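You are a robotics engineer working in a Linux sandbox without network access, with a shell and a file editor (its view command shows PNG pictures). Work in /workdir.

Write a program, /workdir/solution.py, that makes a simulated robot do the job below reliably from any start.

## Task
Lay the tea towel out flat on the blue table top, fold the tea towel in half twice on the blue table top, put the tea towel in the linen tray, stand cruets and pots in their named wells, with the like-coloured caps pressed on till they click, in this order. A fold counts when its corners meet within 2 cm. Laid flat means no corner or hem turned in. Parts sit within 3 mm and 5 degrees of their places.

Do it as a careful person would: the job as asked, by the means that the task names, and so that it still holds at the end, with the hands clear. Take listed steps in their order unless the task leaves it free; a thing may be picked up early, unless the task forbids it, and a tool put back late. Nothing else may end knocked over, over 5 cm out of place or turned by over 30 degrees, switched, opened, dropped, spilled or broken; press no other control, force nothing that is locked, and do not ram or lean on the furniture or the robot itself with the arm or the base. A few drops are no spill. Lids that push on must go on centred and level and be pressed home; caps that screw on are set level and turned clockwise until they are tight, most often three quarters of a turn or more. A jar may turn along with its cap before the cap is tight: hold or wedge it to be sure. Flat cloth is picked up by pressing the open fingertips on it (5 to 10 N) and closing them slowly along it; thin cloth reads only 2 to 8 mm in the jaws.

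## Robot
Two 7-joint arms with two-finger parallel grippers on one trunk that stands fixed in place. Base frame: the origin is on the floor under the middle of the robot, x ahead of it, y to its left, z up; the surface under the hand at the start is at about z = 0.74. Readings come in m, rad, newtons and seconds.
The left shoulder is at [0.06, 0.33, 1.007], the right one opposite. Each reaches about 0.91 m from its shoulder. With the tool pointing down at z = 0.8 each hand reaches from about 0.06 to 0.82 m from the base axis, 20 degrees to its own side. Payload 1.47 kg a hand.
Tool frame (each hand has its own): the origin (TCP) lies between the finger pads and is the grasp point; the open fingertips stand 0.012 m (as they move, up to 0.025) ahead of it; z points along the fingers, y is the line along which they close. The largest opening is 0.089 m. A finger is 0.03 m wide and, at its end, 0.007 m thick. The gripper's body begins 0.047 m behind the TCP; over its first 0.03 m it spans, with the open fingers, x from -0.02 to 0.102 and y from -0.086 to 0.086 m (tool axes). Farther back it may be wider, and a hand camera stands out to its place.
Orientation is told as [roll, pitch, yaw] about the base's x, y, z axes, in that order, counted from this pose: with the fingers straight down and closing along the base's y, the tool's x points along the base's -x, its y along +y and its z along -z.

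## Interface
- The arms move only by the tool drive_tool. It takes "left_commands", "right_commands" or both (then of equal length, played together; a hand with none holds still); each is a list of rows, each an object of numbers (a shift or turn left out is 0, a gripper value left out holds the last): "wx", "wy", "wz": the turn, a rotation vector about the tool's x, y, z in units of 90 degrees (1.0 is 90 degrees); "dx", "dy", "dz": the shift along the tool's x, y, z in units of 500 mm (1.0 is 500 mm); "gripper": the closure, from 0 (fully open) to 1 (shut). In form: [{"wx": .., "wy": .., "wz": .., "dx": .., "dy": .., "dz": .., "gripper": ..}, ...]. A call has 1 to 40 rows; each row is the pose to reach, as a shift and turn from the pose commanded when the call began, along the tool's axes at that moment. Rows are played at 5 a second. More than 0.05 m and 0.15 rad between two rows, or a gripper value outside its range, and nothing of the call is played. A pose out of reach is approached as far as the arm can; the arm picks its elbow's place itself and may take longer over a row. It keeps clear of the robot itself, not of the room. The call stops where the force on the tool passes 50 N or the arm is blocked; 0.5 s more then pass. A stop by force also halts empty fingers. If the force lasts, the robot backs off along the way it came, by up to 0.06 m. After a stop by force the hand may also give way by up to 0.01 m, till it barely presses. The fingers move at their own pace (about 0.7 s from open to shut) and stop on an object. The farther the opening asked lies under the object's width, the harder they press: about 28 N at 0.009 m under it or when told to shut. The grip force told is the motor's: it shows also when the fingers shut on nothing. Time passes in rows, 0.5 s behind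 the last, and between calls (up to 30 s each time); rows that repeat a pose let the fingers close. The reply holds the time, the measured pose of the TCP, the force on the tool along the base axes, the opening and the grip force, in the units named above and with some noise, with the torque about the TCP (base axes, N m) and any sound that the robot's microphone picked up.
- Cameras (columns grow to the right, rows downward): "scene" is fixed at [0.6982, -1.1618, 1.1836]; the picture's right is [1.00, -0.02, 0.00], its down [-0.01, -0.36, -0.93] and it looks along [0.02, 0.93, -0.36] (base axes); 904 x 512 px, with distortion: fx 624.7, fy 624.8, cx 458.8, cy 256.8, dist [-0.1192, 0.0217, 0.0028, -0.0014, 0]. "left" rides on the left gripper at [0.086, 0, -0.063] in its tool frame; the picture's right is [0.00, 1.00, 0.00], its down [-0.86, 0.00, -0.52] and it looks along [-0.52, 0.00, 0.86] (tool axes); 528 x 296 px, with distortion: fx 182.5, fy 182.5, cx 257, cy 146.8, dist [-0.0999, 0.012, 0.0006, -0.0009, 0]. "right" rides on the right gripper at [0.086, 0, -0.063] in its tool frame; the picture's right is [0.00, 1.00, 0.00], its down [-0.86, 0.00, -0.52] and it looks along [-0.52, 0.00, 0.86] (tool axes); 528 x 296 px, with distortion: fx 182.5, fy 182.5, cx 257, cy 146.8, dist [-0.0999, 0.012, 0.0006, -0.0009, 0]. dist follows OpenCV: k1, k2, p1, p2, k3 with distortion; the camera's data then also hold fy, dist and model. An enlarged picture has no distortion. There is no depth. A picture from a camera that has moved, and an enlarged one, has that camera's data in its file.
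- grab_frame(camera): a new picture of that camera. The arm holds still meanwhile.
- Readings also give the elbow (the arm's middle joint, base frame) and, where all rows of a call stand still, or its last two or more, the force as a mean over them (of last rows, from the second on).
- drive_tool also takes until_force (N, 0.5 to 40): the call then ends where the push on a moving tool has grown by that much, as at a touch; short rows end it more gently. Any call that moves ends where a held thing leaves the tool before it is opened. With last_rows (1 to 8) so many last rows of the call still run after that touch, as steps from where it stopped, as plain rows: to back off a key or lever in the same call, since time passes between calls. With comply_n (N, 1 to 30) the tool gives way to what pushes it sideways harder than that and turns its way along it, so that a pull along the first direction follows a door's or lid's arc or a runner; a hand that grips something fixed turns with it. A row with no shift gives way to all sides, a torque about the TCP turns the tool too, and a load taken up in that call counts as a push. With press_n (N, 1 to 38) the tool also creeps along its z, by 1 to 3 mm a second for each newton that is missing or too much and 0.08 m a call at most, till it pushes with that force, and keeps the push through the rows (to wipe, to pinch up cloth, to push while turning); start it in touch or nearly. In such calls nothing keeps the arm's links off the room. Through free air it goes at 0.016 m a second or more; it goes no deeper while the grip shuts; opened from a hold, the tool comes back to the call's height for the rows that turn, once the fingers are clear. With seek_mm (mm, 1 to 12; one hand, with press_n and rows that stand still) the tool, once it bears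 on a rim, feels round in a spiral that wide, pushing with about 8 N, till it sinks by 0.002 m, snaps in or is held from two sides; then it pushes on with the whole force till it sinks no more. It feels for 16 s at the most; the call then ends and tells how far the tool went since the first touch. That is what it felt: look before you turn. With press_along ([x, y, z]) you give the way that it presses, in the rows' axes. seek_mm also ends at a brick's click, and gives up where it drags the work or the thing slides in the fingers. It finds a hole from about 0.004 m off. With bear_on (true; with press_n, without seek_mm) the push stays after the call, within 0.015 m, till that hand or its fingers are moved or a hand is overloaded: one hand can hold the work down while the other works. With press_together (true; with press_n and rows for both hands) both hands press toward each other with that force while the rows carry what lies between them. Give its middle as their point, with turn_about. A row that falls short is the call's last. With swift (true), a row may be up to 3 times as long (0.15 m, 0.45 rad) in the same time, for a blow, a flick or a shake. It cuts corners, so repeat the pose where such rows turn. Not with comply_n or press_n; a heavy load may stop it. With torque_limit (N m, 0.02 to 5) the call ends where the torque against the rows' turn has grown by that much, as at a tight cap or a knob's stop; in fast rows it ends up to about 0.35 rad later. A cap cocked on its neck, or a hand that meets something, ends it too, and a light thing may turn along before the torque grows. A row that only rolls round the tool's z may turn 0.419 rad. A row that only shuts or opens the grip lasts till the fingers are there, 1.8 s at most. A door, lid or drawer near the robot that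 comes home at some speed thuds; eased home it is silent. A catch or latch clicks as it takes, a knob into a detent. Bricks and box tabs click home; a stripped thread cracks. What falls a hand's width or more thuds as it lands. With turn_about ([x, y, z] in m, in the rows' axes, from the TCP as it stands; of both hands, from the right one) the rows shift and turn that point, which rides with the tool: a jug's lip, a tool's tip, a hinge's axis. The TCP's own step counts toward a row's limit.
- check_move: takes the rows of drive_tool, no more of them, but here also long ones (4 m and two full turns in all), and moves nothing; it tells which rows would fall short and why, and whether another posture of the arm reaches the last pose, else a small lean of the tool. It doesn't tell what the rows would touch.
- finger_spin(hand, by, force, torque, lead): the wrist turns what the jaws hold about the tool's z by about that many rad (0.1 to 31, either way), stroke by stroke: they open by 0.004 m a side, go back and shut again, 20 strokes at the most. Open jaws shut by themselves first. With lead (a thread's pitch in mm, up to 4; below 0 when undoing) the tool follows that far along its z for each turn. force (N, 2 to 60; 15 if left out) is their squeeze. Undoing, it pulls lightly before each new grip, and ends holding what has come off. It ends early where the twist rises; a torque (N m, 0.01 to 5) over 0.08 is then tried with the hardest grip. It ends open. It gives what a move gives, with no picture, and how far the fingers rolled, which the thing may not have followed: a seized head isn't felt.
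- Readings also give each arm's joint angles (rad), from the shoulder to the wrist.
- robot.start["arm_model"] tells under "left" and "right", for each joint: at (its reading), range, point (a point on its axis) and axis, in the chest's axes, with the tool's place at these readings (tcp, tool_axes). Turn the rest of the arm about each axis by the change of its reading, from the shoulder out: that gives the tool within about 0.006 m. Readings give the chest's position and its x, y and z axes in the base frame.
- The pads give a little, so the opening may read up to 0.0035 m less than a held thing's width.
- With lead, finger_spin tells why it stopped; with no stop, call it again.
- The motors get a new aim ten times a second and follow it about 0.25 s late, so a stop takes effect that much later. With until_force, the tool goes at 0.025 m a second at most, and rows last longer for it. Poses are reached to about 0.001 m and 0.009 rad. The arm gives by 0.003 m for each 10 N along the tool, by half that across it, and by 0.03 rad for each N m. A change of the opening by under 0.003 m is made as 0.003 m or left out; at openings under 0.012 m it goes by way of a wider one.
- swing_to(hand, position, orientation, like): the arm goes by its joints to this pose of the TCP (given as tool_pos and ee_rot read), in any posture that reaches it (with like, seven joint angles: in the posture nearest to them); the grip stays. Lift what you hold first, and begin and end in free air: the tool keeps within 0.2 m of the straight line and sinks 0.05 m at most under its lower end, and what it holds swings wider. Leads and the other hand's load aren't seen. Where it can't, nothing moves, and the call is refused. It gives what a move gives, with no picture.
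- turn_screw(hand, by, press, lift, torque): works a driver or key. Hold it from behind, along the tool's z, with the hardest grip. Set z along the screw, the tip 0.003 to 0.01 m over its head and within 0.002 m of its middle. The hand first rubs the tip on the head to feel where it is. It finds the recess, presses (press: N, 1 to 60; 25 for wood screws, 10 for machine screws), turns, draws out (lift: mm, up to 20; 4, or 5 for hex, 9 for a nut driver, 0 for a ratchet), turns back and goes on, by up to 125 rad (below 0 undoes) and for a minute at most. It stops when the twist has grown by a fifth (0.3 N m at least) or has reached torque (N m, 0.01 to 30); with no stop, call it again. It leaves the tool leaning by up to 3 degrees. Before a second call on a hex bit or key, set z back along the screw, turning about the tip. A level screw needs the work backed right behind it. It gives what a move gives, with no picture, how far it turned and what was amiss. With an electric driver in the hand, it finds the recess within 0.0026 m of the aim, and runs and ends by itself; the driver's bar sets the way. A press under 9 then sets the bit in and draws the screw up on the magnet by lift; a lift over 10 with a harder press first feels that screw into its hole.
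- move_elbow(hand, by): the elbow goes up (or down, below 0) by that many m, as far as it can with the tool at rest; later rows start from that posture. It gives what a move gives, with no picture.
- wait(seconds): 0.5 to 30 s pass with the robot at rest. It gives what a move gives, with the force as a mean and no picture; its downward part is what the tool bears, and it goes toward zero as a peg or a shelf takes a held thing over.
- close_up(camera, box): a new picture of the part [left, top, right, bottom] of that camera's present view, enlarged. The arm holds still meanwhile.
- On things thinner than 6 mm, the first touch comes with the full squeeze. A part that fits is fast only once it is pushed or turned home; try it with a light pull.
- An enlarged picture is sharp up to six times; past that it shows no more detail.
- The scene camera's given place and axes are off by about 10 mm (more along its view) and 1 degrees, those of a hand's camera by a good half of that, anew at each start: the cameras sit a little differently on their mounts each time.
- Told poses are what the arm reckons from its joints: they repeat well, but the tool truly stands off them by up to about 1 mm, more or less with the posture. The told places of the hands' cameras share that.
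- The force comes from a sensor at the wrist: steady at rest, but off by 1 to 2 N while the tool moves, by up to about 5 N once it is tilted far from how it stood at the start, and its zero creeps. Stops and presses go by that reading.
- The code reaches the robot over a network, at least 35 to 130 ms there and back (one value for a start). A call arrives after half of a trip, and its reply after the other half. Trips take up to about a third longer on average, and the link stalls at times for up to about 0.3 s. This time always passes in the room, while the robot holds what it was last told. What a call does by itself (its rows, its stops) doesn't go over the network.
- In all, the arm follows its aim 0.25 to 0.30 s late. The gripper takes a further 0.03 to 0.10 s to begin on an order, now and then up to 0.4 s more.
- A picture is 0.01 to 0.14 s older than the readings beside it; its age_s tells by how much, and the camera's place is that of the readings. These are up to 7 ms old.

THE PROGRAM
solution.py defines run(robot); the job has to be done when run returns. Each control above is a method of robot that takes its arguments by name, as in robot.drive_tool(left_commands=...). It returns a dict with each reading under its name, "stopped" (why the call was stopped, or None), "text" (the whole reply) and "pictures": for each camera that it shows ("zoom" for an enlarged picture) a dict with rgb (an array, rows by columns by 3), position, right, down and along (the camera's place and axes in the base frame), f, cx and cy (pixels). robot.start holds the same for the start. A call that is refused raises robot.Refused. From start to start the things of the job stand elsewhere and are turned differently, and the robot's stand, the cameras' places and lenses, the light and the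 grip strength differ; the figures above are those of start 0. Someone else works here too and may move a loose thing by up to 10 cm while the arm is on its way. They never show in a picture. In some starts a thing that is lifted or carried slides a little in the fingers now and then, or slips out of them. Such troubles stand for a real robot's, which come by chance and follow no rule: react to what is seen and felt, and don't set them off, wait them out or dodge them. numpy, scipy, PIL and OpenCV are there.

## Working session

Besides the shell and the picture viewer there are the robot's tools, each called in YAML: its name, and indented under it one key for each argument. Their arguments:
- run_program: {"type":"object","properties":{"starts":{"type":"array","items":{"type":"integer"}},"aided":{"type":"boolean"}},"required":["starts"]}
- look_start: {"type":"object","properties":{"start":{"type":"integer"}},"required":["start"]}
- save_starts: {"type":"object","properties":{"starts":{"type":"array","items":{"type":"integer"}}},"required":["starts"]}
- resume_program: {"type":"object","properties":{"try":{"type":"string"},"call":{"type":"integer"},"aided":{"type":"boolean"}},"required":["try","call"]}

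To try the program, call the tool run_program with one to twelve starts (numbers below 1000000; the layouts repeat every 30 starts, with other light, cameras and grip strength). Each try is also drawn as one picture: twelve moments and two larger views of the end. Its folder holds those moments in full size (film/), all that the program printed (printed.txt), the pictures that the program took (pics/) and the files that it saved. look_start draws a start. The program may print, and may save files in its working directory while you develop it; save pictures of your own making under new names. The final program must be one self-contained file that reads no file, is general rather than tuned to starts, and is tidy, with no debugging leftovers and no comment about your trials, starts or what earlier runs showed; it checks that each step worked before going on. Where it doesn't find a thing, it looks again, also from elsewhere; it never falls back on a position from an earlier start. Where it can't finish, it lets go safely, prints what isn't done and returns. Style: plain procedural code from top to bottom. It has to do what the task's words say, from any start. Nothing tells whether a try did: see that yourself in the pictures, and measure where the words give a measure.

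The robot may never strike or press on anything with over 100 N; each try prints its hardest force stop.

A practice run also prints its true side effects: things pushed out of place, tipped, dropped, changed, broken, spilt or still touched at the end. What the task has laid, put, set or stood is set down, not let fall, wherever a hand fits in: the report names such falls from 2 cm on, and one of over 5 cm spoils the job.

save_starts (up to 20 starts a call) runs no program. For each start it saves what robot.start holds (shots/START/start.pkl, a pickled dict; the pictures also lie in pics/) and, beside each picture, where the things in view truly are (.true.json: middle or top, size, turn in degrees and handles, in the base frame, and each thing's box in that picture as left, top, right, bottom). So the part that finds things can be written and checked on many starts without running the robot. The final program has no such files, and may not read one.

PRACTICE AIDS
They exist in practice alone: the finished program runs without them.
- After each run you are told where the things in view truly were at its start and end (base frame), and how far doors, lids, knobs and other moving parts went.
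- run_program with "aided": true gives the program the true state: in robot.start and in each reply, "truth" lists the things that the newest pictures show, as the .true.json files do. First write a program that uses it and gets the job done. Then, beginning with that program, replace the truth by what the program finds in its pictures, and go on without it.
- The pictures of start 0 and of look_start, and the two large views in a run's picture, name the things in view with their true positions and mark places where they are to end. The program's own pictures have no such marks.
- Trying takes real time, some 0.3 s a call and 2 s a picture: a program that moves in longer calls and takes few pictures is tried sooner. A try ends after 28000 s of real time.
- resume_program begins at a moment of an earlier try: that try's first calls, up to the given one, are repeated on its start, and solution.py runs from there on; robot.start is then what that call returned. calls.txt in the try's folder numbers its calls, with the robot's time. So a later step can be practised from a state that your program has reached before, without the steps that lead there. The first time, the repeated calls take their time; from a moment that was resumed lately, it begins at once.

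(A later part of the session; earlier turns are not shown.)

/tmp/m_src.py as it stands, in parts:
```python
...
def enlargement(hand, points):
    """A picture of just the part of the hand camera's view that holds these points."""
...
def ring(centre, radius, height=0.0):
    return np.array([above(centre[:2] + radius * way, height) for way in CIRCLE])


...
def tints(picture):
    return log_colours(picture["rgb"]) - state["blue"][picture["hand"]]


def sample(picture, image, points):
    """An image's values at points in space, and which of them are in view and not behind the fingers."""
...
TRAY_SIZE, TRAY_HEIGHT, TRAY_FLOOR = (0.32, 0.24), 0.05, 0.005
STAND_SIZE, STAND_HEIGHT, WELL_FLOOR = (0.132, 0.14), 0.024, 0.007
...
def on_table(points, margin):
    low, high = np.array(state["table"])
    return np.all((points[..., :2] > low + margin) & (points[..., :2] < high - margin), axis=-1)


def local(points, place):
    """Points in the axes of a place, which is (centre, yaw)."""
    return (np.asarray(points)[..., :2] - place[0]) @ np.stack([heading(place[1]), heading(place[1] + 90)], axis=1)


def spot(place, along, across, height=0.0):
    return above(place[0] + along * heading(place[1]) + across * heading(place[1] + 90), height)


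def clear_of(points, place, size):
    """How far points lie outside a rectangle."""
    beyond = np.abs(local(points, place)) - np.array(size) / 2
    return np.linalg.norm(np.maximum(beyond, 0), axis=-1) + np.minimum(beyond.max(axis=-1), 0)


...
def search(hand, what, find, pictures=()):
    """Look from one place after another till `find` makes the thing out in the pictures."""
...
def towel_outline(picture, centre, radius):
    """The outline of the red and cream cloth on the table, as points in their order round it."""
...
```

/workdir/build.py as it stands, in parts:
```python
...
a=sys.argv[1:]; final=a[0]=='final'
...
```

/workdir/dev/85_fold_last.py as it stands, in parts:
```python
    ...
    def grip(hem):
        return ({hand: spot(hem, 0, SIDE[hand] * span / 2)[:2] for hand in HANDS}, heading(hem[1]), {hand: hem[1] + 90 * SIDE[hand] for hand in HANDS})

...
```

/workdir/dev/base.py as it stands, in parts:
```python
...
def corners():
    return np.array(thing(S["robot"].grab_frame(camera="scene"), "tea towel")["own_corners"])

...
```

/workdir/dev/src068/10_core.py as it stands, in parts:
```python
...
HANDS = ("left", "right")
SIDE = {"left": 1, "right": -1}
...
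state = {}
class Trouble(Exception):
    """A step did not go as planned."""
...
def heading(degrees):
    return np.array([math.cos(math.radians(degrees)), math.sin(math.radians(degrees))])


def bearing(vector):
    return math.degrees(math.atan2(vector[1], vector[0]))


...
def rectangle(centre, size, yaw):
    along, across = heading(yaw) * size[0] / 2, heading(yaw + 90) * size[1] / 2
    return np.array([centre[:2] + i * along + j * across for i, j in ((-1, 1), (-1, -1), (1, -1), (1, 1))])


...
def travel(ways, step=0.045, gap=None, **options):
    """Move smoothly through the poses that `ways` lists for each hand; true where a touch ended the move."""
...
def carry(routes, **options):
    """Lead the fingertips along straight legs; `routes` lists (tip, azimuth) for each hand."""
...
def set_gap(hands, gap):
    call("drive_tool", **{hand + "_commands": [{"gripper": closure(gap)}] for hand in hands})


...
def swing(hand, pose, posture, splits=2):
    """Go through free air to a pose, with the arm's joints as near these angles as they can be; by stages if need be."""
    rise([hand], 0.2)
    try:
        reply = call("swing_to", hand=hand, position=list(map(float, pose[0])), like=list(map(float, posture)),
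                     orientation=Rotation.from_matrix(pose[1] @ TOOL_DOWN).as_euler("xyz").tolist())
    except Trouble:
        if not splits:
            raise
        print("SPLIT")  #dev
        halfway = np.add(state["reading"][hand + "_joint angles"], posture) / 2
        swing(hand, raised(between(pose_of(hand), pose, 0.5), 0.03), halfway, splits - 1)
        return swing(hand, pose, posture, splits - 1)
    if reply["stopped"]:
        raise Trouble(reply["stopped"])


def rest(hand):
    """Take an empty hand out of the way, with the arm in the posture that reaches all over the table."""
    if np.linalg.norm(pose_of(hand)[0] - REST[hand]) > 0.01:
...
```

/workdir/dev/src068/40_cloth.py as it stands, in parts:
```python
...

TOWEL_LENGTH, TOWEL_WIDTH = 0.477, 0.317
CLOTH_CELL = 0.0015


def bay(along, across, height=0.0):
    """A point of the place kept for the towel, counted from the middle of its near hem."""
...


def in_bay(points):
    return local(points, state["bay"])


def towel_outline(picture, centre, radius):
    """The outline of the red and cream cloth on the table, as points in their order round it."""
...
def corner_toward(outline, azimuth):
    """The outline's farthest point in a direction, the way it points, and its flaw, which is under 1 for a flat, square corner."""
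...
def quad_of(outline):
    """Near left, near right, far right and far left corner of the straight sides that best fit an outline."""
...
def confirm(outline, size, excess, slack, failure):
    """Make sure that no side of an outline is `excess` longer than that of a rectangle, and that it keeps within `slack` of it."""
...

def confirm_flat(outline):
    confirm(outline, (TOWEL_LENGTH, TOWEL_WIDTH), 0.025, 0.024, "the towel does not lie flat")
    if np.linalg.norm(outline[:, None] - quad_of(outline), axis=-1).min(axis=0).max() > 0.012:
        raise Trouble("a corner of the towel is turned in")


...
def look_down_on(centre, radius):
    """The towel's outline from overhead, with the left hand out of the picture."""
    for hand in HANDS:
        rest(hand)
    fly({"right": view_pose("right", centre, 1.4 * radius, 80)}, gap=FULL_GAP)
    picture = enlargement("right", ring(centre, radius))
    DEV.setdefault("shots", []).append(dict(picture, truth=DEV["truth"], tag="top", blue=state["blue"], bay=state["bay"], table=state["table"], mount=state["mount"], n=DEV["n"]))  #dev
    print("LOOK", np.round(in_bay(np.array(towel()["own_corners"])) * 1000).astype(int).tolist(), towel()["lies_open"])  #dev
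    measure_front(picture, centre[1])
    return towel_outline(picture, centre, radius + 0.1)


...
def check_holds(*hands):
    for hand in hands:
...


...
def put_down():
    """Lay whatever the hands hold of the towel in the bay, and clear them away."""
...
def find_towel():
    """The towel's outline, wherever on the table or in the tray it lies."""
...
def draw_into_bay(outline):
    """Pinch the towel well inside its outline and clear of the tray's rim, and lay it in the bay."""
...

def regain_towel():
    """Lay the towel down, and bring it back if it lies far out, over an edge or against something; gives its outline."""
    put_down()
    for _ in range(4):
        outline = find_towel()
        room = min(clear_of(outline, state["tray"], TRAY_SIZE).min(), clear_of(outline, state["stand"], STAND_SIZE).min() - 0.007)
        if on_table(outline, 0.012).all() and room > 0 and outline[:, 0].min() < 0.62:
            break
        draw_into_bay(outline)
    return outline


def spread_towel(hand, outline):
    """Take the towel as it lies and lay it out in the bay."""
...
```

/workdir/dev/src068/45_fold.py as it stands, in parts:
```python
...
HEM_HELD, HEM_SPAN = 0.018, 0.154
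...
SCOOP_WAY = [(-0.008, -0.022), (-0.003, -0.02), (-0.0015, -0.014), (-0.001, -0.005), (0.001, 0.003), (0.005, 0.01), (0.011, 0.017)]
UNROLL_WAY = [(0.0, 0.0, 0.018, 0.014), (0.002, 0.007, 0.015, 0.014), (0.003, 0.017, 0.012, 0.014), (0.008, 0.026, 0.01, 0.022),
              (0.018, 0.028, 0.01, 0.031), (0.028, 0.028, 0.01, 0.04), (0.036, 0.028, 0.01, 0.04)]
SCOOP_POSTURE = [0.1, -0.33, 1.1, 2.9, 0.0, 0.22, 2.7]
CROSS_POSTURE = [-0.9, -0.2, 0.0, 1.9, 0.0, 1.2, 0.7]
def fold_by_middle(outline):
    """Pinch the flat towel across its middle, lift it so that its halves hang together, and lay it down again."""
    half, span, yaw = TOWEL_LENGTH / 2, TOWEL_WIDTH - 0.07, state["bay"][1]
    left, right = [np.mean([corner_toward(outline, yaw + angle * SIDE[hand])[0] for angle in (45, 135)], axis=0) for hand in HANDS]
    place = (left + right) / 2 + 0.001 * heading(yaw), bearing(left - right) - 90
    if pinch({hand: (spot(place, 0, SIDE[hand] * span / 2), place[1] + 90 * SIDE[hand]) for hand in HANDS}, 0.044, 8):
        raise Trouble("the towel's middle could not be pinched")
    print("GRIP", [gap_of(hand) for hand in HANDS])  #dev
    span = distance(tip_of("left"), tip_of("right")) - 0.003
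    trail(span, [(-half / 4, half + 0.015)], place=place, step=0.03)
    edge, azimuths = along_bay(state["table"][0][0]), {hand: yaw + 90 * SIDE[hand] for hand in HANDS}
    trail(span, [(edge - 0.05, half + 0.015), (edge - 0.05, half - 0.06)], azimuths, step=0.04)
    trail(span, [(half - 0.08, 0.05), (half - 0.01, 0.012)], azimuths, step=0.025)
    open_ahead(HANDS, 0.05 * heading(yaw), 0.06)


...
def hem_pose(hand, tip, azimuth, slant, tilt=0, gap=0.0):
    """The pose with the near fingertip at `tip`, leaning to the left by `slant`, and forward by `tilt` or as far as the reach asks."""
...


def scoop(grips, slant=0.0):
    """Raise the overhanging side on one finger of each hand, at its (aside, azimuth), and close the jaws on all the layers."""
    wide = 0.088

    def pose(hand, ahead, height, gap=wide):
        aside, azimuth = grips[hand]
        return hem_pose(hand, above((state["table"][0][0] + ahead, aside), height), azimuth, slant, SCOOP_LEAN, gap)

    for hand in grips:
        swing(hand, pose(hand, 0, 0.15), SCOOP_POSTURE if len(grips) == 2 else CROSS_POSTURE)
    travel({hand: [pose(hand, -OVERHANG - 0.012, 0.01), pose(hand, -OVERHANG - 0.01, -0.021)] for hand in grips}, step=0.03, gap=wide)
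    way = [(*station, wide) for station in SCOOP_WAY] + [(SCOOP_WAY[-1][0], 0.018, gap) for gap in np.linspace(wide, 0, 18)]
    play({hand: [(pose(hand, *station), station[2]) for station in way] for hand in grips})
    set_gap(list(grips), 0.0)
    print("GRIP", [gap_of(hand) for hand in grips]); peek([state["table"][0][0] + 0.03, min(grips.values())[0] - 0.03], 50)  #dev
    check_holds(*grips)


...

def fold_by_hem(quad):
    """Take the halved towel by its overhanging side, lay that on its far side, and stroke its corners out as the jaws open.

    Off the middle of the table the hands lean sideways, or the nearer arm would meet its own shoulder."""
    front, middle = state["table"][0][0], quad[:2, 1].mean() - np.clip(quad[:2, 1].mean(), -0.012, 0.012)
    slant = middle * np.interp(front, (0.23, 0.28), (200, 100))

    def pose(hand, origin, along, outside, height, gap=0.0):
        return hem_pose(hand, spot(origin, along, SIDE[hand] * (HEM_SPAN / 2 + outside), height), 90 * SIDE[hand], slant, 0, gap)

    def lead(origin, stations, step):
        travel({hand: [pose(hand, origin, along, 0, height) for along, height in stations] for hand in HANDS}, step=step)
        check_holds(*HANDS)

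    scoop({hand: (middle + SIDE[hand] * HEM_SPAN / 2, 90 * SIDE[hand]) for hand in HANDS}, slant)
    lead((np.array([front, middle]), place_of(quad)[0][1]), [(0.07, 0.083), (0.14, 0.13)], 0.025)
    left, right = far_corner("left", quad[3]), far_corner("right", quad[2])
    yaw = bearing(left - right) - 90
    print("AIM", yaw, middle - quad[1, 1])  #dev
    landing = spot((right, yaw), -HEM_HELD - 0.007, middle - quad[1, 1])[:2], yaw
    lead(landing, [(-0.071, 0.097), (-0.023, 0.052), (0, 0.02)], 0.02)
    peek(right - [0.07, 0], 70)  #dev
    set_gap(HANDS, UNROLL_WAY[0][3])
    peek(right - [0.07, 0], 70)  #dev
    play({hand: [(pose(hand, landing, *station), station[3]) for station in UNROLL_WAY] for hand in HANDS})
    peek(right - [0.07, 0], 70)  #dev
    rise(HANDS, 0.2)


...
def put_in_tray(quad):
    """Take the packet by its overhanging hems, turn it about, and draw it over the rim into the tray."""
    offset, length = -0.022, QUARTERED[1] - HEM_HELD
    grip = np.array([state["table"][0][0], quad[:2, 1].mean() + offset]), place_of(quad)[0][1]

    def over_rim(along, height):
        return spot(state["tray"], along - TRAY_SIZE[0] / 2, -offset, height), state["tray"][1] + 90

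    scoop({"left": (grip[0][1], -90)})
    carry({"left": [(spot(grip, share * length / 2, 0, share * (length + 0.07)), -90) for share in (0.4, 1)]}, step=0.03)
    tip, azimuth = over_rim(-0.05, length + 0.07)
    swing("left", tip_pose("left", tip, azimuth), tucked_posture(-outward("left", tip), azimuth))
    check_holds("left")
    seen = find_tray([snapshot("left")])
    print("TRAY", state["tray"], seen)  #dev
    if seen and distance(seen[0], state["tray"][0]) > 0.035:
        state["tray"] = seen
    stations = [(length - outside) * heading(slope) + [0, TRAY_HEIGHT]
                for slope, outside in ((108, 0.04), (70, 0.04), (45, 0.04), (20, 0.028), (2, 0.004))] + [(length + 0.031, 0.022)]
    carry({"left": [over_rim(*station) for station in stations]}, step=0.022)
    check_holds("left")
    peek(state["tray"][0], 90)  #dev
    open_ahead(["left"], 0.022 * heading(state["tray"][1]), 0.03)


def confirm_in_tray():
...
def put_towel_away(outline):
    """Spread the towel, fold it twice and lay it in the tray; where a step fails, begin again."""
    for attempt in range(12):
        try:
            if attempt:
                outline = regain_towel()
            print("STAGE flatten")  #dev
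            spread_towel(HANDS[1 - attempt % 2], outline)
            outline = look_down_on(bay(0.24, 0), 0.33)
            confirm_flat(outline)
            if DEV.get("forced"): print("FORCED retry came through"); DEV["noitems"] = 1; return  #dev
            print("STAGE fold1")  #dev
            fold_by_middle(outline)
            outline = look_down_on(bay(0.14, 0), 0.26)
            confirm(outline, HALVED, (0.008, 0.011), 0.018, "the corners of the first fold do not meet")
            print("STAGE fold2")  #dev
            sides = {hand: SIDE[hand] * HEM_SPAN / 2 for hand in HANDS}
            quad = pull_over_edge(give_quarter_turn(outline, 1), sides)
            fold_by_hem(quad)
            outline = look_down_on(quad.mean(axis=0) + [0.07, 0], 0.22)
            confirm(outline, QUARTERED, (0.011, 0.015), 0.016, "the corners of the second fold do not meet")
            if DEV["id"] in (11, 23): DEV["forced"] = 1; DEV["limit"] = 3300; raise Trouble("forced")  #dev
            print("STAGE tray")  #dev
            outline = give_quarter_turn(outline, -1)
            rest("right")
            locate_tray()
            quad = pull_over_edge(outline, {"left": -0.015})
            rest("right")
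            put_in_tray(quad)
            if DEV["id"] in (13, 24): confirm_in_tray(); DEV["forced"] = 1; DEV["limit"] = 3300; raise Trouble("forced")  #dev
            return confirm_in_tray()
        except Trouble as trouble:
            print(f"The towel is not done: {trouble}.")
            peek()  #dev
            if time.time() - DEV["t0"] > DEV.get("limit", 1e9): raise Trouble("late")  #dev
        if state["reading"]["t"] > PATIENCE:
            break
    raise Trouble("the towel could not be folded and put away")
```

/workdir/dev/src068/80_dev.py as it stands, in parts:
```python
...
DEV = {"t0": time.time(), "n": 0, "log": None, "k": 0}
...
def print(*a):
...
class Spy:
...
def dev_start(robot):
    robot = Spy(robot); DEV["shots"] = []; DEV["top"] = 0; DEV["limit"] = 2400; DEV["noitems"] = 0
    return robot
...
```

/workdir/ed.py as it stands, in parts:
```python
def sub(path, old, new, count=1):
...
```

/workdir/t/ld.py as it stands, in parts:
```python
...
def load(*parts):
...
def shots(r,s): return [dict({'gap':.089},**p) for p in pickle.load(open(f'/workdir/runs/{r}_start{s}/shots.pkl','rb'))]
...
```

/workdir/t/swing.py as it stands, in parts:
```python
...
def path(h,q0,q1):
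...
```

View /workdir/v.png

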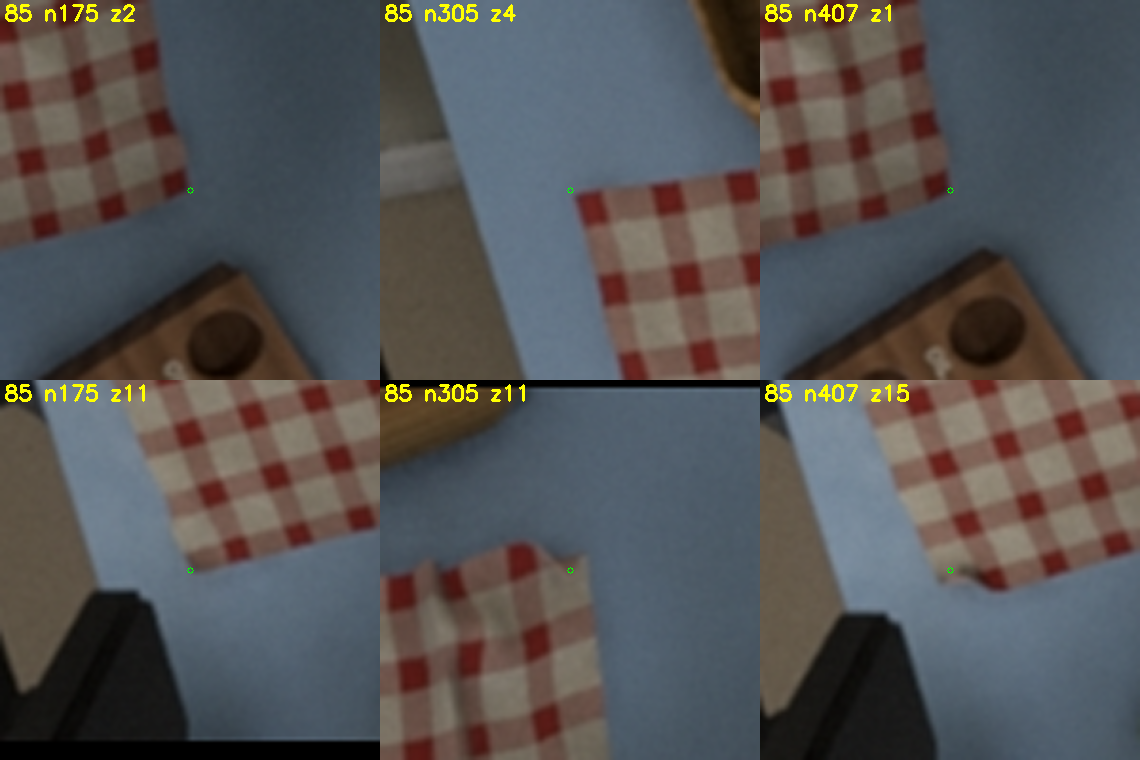

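```bash
cd /workdir && cat > e69.py <<'EOF'
from ed import sub
sub('src/10_core.py', '''        if not splits:
            raise
''', '''        if not splits:
            return travel({hand: [pose]})
''')
sub('src/40_cloth.py', '''def in_bay(points):
    return local(points, state["bay"])


''', '')
open('src/80_dev.py','a').write('''def in_bay(points):
    return local(points, state["bay"])
''')
sub('src/40_cloth.py', '''TOWEL_LENGTH, TOWEL_WIDTH = 0.477, 0.317
''', '''TOWEL_LENGTH, TOWEL_WIDTH = 0.477, 0.317
STRIPE_PITCH, STRIPE_OFF_MIDDLE = 0.04, 0.0083
''')
sub('src/40_cloth.py', '''def confirm_flat(outline):
    confirm(outline, (TOWEL_LENGTH, TOWEL_WIDTH), 0.025, 0.024, "the towel does not lie flat")
    if np.linalg.norm(outline[:, None] - quad_of(outline), axis=-1).min(axis=0).max() > 0.012:
        raise Trouble("a corner of the towel is turned in")
''', '''def confirm_flat(outline, bluntness):
    confirm(outline, (TOWEL_LENGTH, TOWEL_WIDTH), 0.025, 0.024, "the towel does not lie flat")
    if np.linalg.norm(outline[:, None] - quad_of(outline), axis=-1).min(axis=0).max() > bluntness:
        raise Trouble("a corner of the towel is turned in")


def woven_middle(point, yaw):
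    """A point near the flat towel's middle line, moved on to that line by the stripes, which wrinkles elsewhere do not shift."""
    picture, steps = state["overhead"], np.arange(-40, 40) / 40 * STRIPE_PITCH
    patch = np.array([[spot((point, yaw), along, across, 0.001) for across in steps[20:60:2]] for along in steps])
    redness = sample(picture, tints(picture), patch)[0][..., 0].mean(axis=1)
    stripe = np.angle(redness @ np.exp(2j * np.pi * steps / STRIPE_PITCH)) / (2 * np.pi) * STRIPE_PITCH
    shift = stripe - math.copysign(STRIPE_OFF_MIDDLE, stripe)
    print("STRIPE", round(1000 * stripe, 1))  #dev
    return point + shift * heading(yaw) if abs(shift) < 0.007 else point
''')
sub('src/40_cloth.py', '''    picture = enlargement("right", ring(centre, radius))
    DEV.setdefault("shots", []).append(dict(picture, truth=DEV["truth"], tag="top"''', '''    picture = state["overhead"] = enlargement("right", ring(centre, radius))
    DEV.setdefault("shots", []).append(dict(picture, truth=DEV["truth"], tag="top"''')
sub('src/40_cloth.py', '''def regain_towel():
    """Lay the towel down, and bring it back if it lies far out, over an edge or against something; gives its outline."""
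    put_down()
    for _ in range(4):
        outline = find_towel()
        room = min(clear_of(outline, state["tray"], TRAY_SIZE).min(), clear_of(outline, state["stand"], STAND_SIZE).min() - 0.007)
        if on_table(outline, 0.012).all() and room > 0 and outline[:, 0].min() < 0.62:
            break
        draw_into_bay(outline)
    return outline
''', '''def regain_towel(packed):
    """Lay the towel down, and move it if it is a packet or lies far out, over an edge or against something; gives its outline."""
    put_down()
    for _ in range(4):
        outline = find_towel()
        room = min(clear_of(outline, state["tray"], TRAY_SIZE).min(), clear_of(outline, state["stand"], STAND_SIZE).min() - 0.007)
        if not packed and on_table(outline, 0.012).all() and room > 0 and outline[:, 0].min() < 0.62:
            break
        draw_into_bay(outline)
        packed = False
    return outline
''')
f='src/45_fold.py'
sub(f, '''UNROLL_WAY = [(0.0, 0.0, 0.018, 0.014), (0.002, 0.007, 0.015, 0.014), (0.003, 0.017, 0.012, 0.014), (0.008, 0.026, 0.01, 0.022),
              (0.018, 0.028, 0.01, 0.031), (0.028, 0.028, 0.01, 0.04), (0.036, 0.028, 0.01, 0.04)]
''', '''UNROLL_WAY = [(0.0, 0.018, 0.014), (0.003, 0.014, 0.014), (0.009, 0.011, 0.022), (0.018, 0.01, 0.031), (0.028, 0.01, 0.04), (0.036, 0.01, 0.04)]
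''')
sub(f, '''    left, right = [np.mean([corner_toward(outline, yaw + angle * SIDE[hand])[0] for angle in (45, 135)], axis=0) for hand in HANDS]
    place = (left + right) / 2 + 0.001 * heading(yaw), bearing(left - right) - 90
''', '''    left, right = [np.mean([corner_toward(outline, yaw + angle * SIDE[hand])[0] for angle in (45, 135)], axis=0) for hand in HANDS]
    place = (left + right) / 2, bearing(left - right) - 90
    left, right = [woven_middle(spot(place, 0, SIDE[hand] * span / 2)[:2], place[1]) for hand in HANDS]
    place = (left + right) / 2, bearing(left - right) - 90
''')
sub(f, '''def scoop(grips, slant=0.0):
    """Raise the overhanging side on one finger of each hand, at its (aside, azimuth), and close the jaws on all the layers."""
    wide = 0.088

    def pose(hand, ahead, height, gap=wide):
        aside, azimuth = grips[hand]
''', '''def scoop(grips):
    """Raise the overhanging side on one finger of each hand, at its (aside, azimuth, slant), and close the jaws on all the layers."""
    wide = 0.088

    def pose(hand, ahead, height, gap=wide):
        aside, azimuth, slant = grips[hand]
''')
sub(f, '''    """Take the halved towel by its overhanging side, lay that on its far side, and stroke its corners out as the jaws open.

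    Off the middle of the table the hands lean sideways, or the nearer arm would meet its own shoulder."""
    front, middle = state["table"][0][0], quad[:2, 1].mean() - np.clip(quad[:2, 1].mean(), -0.012, 0.012)
    slant = middle * np.interp(front, (0.23, 0.28), (200, 100))

    def pose(hand, origin, along, outside, height, gap=0.0):
        return hem_pose(hand, spot(origin, along, SIDE[hand] * (HEM_SPAN / 2 + outside), height), 90 * SIDE[hand], slant, 0, gap)

    def lead(origin, stations, step):
        travel({hand: [pose(hand, origin, along, 0, height) for along, height in stations] for hand in HANDS}, step=step)
        check_holds(*HANDS)

    scoop({hand: (middle + SIDE[hand] * HEM_SPAN / 2, 90 * SIDE[hand]) for hand in HANDS}, slant)
''', '''    """Take the halved towel by its overhanging side, lay that on its far side, and stroke it flat as the jaws open.

    The right hand holds the loose corners. Off the middle the hands lean sideways, or an arm would meet its own shoulder."""
    front, middle = state["table"][0][0], quad[:2, 1].mean()
    shifts = {"left": 0.0, "right": -np.clip(middle + np.interp(front, (0.23, 0.28, 0.33), (0.035, 0.09, 0.108)), 0, 0.025)}
    asides = {hand: SIDE[hand] * HEM_SPAN / 2 + shifts[hand] for hand in HANDS}
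    slants = {hand: (middle + shifts[hand]) * np.interp(front, (0.23, 0.28), (200, 100)) for hand in HANDS}

    def pose(hand, origin, along, height, gap=0.0):
        return hem_pose(hand, spot(origin, along, asides[hand], height), 90 * SIDE[hand], slants[hand], 0, gap)

    def lead(origin, stations, step):
        travel({hand: [pose(hand, origin, *station) for station in stations] for hand in HANDS}, step=step)
        check_holds(*HANDS)

    scoop({hand: (middle + asides[hand], 90 * SIDE[hand], slants[hand]) for hand in HANDS})
''')
sub(f, '''    set_gap(HANDS, UNROLL_WAY[0][3])
''', '''    set_gap(HANDS, UNROLL_WAY[0][2])
''')
sub(f, '''(pose(hand, landing, *station), station[3]) for''', '''(pose(hand, landing, *station), station[2]) for''')
sub(f, '''    scoop({"left": (grip[0][1], -90)})
    carry({"left": [(spot(grip, share * length / 2, 0, share * (length + 0.07)), -90) for share in (0.4, 1)]}, step=0.03)
''', '''    scoop({"left": (grip[0][1], -90, 0)})
    stations = (0.2 * length, 0.12), (max(length / 2, 0.44 - grip[0][0]), length + 0.07)
    carry({"left": [(spot(grip, along, 0, height), -90) for along, height in stations]}, step=0.03)
''')
sub(f, '''    for attempt in range(12):
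        try:
            if attempt:
                outline = regain_towel()
            print("STAGE flatten")  #dev
            spread_towel(HANDS[1 - attempt % 2], outline)
            outline = look_down_on(bay(0.24, 0), 0.33)
            confirm_flat(outline)
            if DEV.get("forced"): print("FORCED retry came through"); DEV["noitems"] = 1; return  #dev
''', '''    packed = False
    for attempt in range(12):
        lenience = 0.001 * min(attempt, 4)
        try:
            if attempt:
                outline = regain_towel(packed)
            print("STAGE flatten")  #dev
            spread_towel(HANDS[1 - attempt % 2], outline)
            packed = False
            outline = look_down_on(bay(0.24, 0), 0.33)
            confirm_flat(outline, 0.013 + lenience / 2)
            if DEV.get("forced"): print("FORCED retry came through"); DEV["noitems"] = 1; return  #dev
''')
sub(f, '''HALVED, (0.008, 0.011), 0.018,''', '''HALVED, (0.008, 0.0065 + lenience), 0.018,''')
sub(f, '''            fold_by_hem(quad)
''', '''            fold_by_hem(quad)
            packed = True
''')
sub(f, '''QUARTERED, (0.011, 0.015), 0.016,''', '''QUARTERED, (0.011, 0.011 + lenience), 0.016,''')
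sub(f, '''            if DEV["id"] in (11, 23): DEV["forced"] = 1; DEV["limit"] = 3300; raise Trouble("forced")  #dev
''', '')
sub(f, '''            if DEV["id"] in (13, 24): confirm_in_tray(); DEV["forced"] = 1; DEV["limit"] = 3300; raise Trouble("forced")  #dev
''', '''            if state["reading"]["t"] < DEV["force_before"]: confirm_in_tray(); DEV["forced"] = 1; DEV["limit"] = 3300; raise Trouble("forced")  #dev
''')
EOF
PYTHONPATH=. python3 e69.py && cat > src/94_probe.py <<'EOF'


def run(robot):
    state.update(robot=Spy(robot), reading=robot.start, mount={hand: np.zeros(6) for hand in HANDS}, things={}, heap=[], wells=None, done=[], taken=None)
    DEV["joints"] = 1
    g = globals(); g["check_holds"] = lambda *a: 0; g["peek"] = lambda *a: 0; g["far_corner"] = lambda hand, expected: expected
    for front, mids in ((0.23, (0.0, 0.015, -0.012, -0.03)), (0.28, (0, -0.05, -0.085))):
      state["table"] = (np.array([front, -.5]), np.array([front + .7, .5]))
      for mid in mids:
        print("CASE", front, mid)
        try:
            rest("right"); rest("left")
            fold_by_hem(rectangle(np.array([front + .146, mid]), (.317, .2385), 0))
            print("OK")
        except (Trouble, robot.Refused) as e:
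            print("TROUBLE", e)
EOF
python3 build.py 10 20 30 35 40 45 50 80 94; python3 undef.py; for r in runs/068_start*; do echo $r $(grep "open_ahead<put_in_tray" $r/log.txt | head -1| grep -o " t[0-9]*/[0-9]*"); done
```

```text
2042 lines
unused ['dev_end', 'make_room', 'survey', 'put_towel_away', 'fill_stand', 'dev_start', 'plan_bay']
runs/068_start70 t718/2437
runs/068_start71 t530/1815
runs/068_start72 t602/2069
runs/068_start73 t886/3718
runs/068_start76 t494/1569
runs/068_start79 t557/1942
runs/068_start80
runs/068_start81 t740/2671
runs/068_start82 t623/2219
runs/068_start83 t567/2040
runs/068_start84 t434/1328
runs/068_start85
```

run_program:
  starts: [7]
  aided: true

```text
start 7: the program ran to its end; ended at 233 s after 84 calls; force stops 0; side effects: none; picture: runs/069_start7/film.png
truly, at the start (base frame, m): tea towel middle [0.634, 0.037, 0.758], its own corners [[0.765, 0.062, 0.741], [0.675, 0.086, 0.741], [0.514, -0.063, 0.777], [0.531, -0.071, 0.758]], 22% lying open; blue table top top [0.78, 0.05, 0.74], turned 90.0 degrees; linen tray top [0.695, 0.412, 0.745], turned -174.0 degrees; wooden cruet stand middle [0.734, -0.323, 0.752], turned -91.0 degrees; oil cruet middle [0.601, -0.362, 0.791], turned 176.0 degrees; vinegar cruet middle [0.496, -0.307, 0.791], turned 77.0 degrees; salt pot middle [0.538, -0.413, 0.77], turned -29.0 degrees; pepper pot middle [0.613, -0.167, 0.77], turned -3.0 degrees; green cruet cap middle [0.635, -0.446, 0.75], turned 177.0 degrees; purple cruet cap middle [0.73, -0.172, 0.75], turned 51.0 degrees; red thumb nut middle [0.57, -0.59, 0.748], turned 90.0 degrees; red thumb nut middle [0.66, -0.59, 0.748], turned 90.0 degrees; silver trough middle [0.55, -0.653, 0.748], turned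 -90.0 degrees
truly, at the end (base frame, m): tea towel middle [0.691, 0.032, 0.756], its own corners [[0.791, 0.066, 0.741], [0.72, 0.078, 0.741], [0.531, 0.009, 0.776], [0.614, -0.04, 0.747]], 21% lying open; blue table top top [0.78, 0.05, 0.74], turned 90.0 degrees; linen tray top [0.695, 0.412, 0.745], turned -174.0 degrees; wooden cruet stand middle [0.734, -0.323, 0.752], turned -91.0 degrees; oil cruet middle [0.601, -0.362, 0.791], turned 176.0 degrees; vinegar cruet middle [0.496, -0.307, 0.791], turned 77.0 degrees; salt pot middle [0.538, -0.413, 0.77], turned -29.0 degrees; pepper pot middle [0.665, -0.18, 0.77], turned -36.0 degrees; green cruet cap middle [0.635, -0.446, 0.75], turned 177.0 degrees; purple cruet cap middle [0.73, -0.172, 0.75], turned 51.0 degrees
```

```bash
cd /workdir && grep -E "^(CASE|OK|TROUBLE|SPLIT)|STOP|!!" runs/069_start7/log.txt | cut -c1-330; grep -E "CASE|set_gap<scoop" runs/069_start7/log.txt | cut -c1-260
```

```text
CASE 0.23 0.0
OK
CASE 0.23 0.015
OK
CASE 0.23 -0.012
OK
CASE 0.23 -0.03
OK
CASE 0.28 0
OK
CASE 0.28 -0.05
OK
CASE 0.28 -0.085
77 scoop<fold_by_hem t216/365 L[296,-6,744] F[0,0,0] g87.6/0 E[65,191,1270] J[-78,-19,140,154,4,-4,150] R[296,-164,751] F[1,-1,0] g88.0/0 E[47,-262,1297] J[-32,-12,74,168,-43,10,176] !!right hand out of reach,approached as far as the arm can: row 8 (row 8: the arm would meet the robot's body; short by 0.006 m and 0.0 rad)
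OK
CASE 0.23 0.0
7 set_gap<scoop t24/34 L[234,77,782] F[0,0,0] g0.0/20 E[-23,289,1290] J[5,-20,66,169,5,13,156] R[233,-100,781] F[0,-1,0] g0.0/21 E[-32,-295,1288] J[7,-22,63,169,3,19,157]
CASE 0.23 0.015
19 set_gap<scoop t57/98 L[233,91,781] F[0,0,0] g0.0/23 E[-28,294,1289] J[7,-21,63,169,3,17,158] R[233,-86,782] F[1,-1,0] g0.0/22 E[-26,-294,1290] J[8,-21,63,169,3,16,157]
CASE 0.23 -0.012
31 set_gap<scoop t91/150 L[233,66,781] F[0,0,0] g0.0/22 E[-11,287,1293] J[4,-18,65,169,-1,10,160] R[234,-110,781] F[1,-1,0] g0.0/23 E[-40,-295,1285] J[7,-23,64,170,5,21,156]
CASE 0.23 -0.03
43 set_gap<scoop t125/208 L[233,49,782] F[0,0,0] g0.0/22 E[-2,281,1294] J[0,-16,69,169,2,5,157] R[233,-109,781] F[1,-1,0] g0.0/23 E[-36,-297,1287] J[8,-23,62,170,1,21,159]
CASE 0.28 0
55 set_gap<scoop t157/264 L[283,77,782] F[0,0,0] g0.0/23 E[13,265,1294] J[-15,-15,74,165,-4,10,154] R[283,-101,782] F[1,-1,0] g0.0/23 E[-3,-270,1292] J[-10,-18,69,167,0,12,149]
CASE 0.28 -0.05
67 set_gap<scoop t190/316 L[284,29,781] F[0,0,0] g0.0/23 E[34,247,1292] J[-35,-13,95,160,-6,6,157] R[283,-149,781] F[1,-1,0] g0.0/23 E[-11,-288,1293] J[0,-20,53,171,-11,16,154]
CASE 0.28 -0.085
79 set_gap<scoop t223/372 L[284,-5,782] F[0,0,0] g0.0/22 E[41,234,1288] J[-49,-13,112,157,-1,2,154] R[283,-164,781] F[1,-1,0] g0.0/23 E[-13,-293,1293] J[2,-21,49,172,-13,17,155]
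```

```bash
cd /workdir && python3 - <<'EOF'
from ed import sub
sub('src/45_fold.py','(0.035, 0.09, 0.108)','(0.035, 0.085, 0.108)')
sub('src/80_dev.py','DEV["limit"] = 2400; DEV["noitems"] = 0','DEV["limit"] = 2000; DEV["noitems"] = 1; DEV["force_before"] = 470')
sub('src/45_fold.py','DEV["limit"] = 3300','DEV["limit"] = 2400')
EOF
python3 build.py 10 20 30 35 40 45 50 60 80; python3 undef.py; mkdir -p dev/src070 && cp src/*.py dev/src070/; python3 - <<'EOF'
import sys,glob,pickle,numpy as np,re
sys.path.insert(0,'t')
from ld import load
m=load('10','20','30','35','40'); m.mismatch=lambda:0
out=[]
m.print=lambda *a: out.append(a[1]) if a[0]=='STRIPE' else 0
for d in sorted(glob.glob('runs/068_start7*')):
    L=open(d+'/log.txt').read()
    m.state.update(eval(re.search(r"^STATE (.*)",L,re.M).group(1),{'array':lambda x,dtype=None:np.array(x),'np':np,'float32':np.float32}))
    for p in pickle.load(open(d+'/shots.pkl','rb')):
        if p.get('tag')!='top': continue
        t=next(t for t in p['truth'] if t['name']=='tea towel')
        if t['lies_open']<0.9: continue
        m.state.update(blue=p['blue'],bay=p['bay'],table=p['table'],mount=p['mount'],overhead=p)
        o=m.towel_outline(p,m.bay(0.24,0),0.43); yaw=p['bay'][1]
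        left,right=[np.mean([m.corner_toward(o,yaw+a*m.SIDE[h])[0] for a in (45,135)],axis=0) for h in m.HANDS]
        place=(left+right)/2, m.bearing(left-right)-90
        pts=[m.spot(place,0,m.SIDE[h]*0.1235)[:2] for h in m.HANDS]
        out.clear(); new=[m.woven_middle(q,place[1]) for q in pts]
        print(d,out,[np.round(1000*(a-b),1) for a,b in zip(new,pts)])
EOF
```

```text
2059 lines
unused []
runs/068_start70 [np.float64(-7.9), np.float64(-2.0)] [array([ 0.4, -0. ]), array([ 6.3, -0.3])]
runs/068_start70 [np.float64(7.5), np.float64(10.1)] [array([-0.8,  0. ]), array([ 1.8, -0. ])]
runs/068_start71 [np.float64(-5.3), np.float64(-4.6)] [array([ 3. , -0.1]), array([ 3.7, -0.1])]
runs/068_start72 [np.float64(-8.6), np.float64(-6.0)] [array([-0.3,  0. ]), array([ 2.3, -0.1])]
runs/068_start73 [np.float64(5.1), np.float64(7.2)] [array([-3.2, -0. ]), array([-1.1, -0. ])]
runs/068_start73 [np.float64(12.7), np.float64(6.3)] [array([4.4, 0. ]), array([-2., -0.])]
runs/068_start76 [np.float64(-5.2), np.float64(-6.4)] [array([3.1, 0. ]), array([1.9, 0. ])]
runs/068_start79 [np.float64(16.2), np.float64(10.1)] [array([0., 0.]), array([1.8, 0. ])]
```

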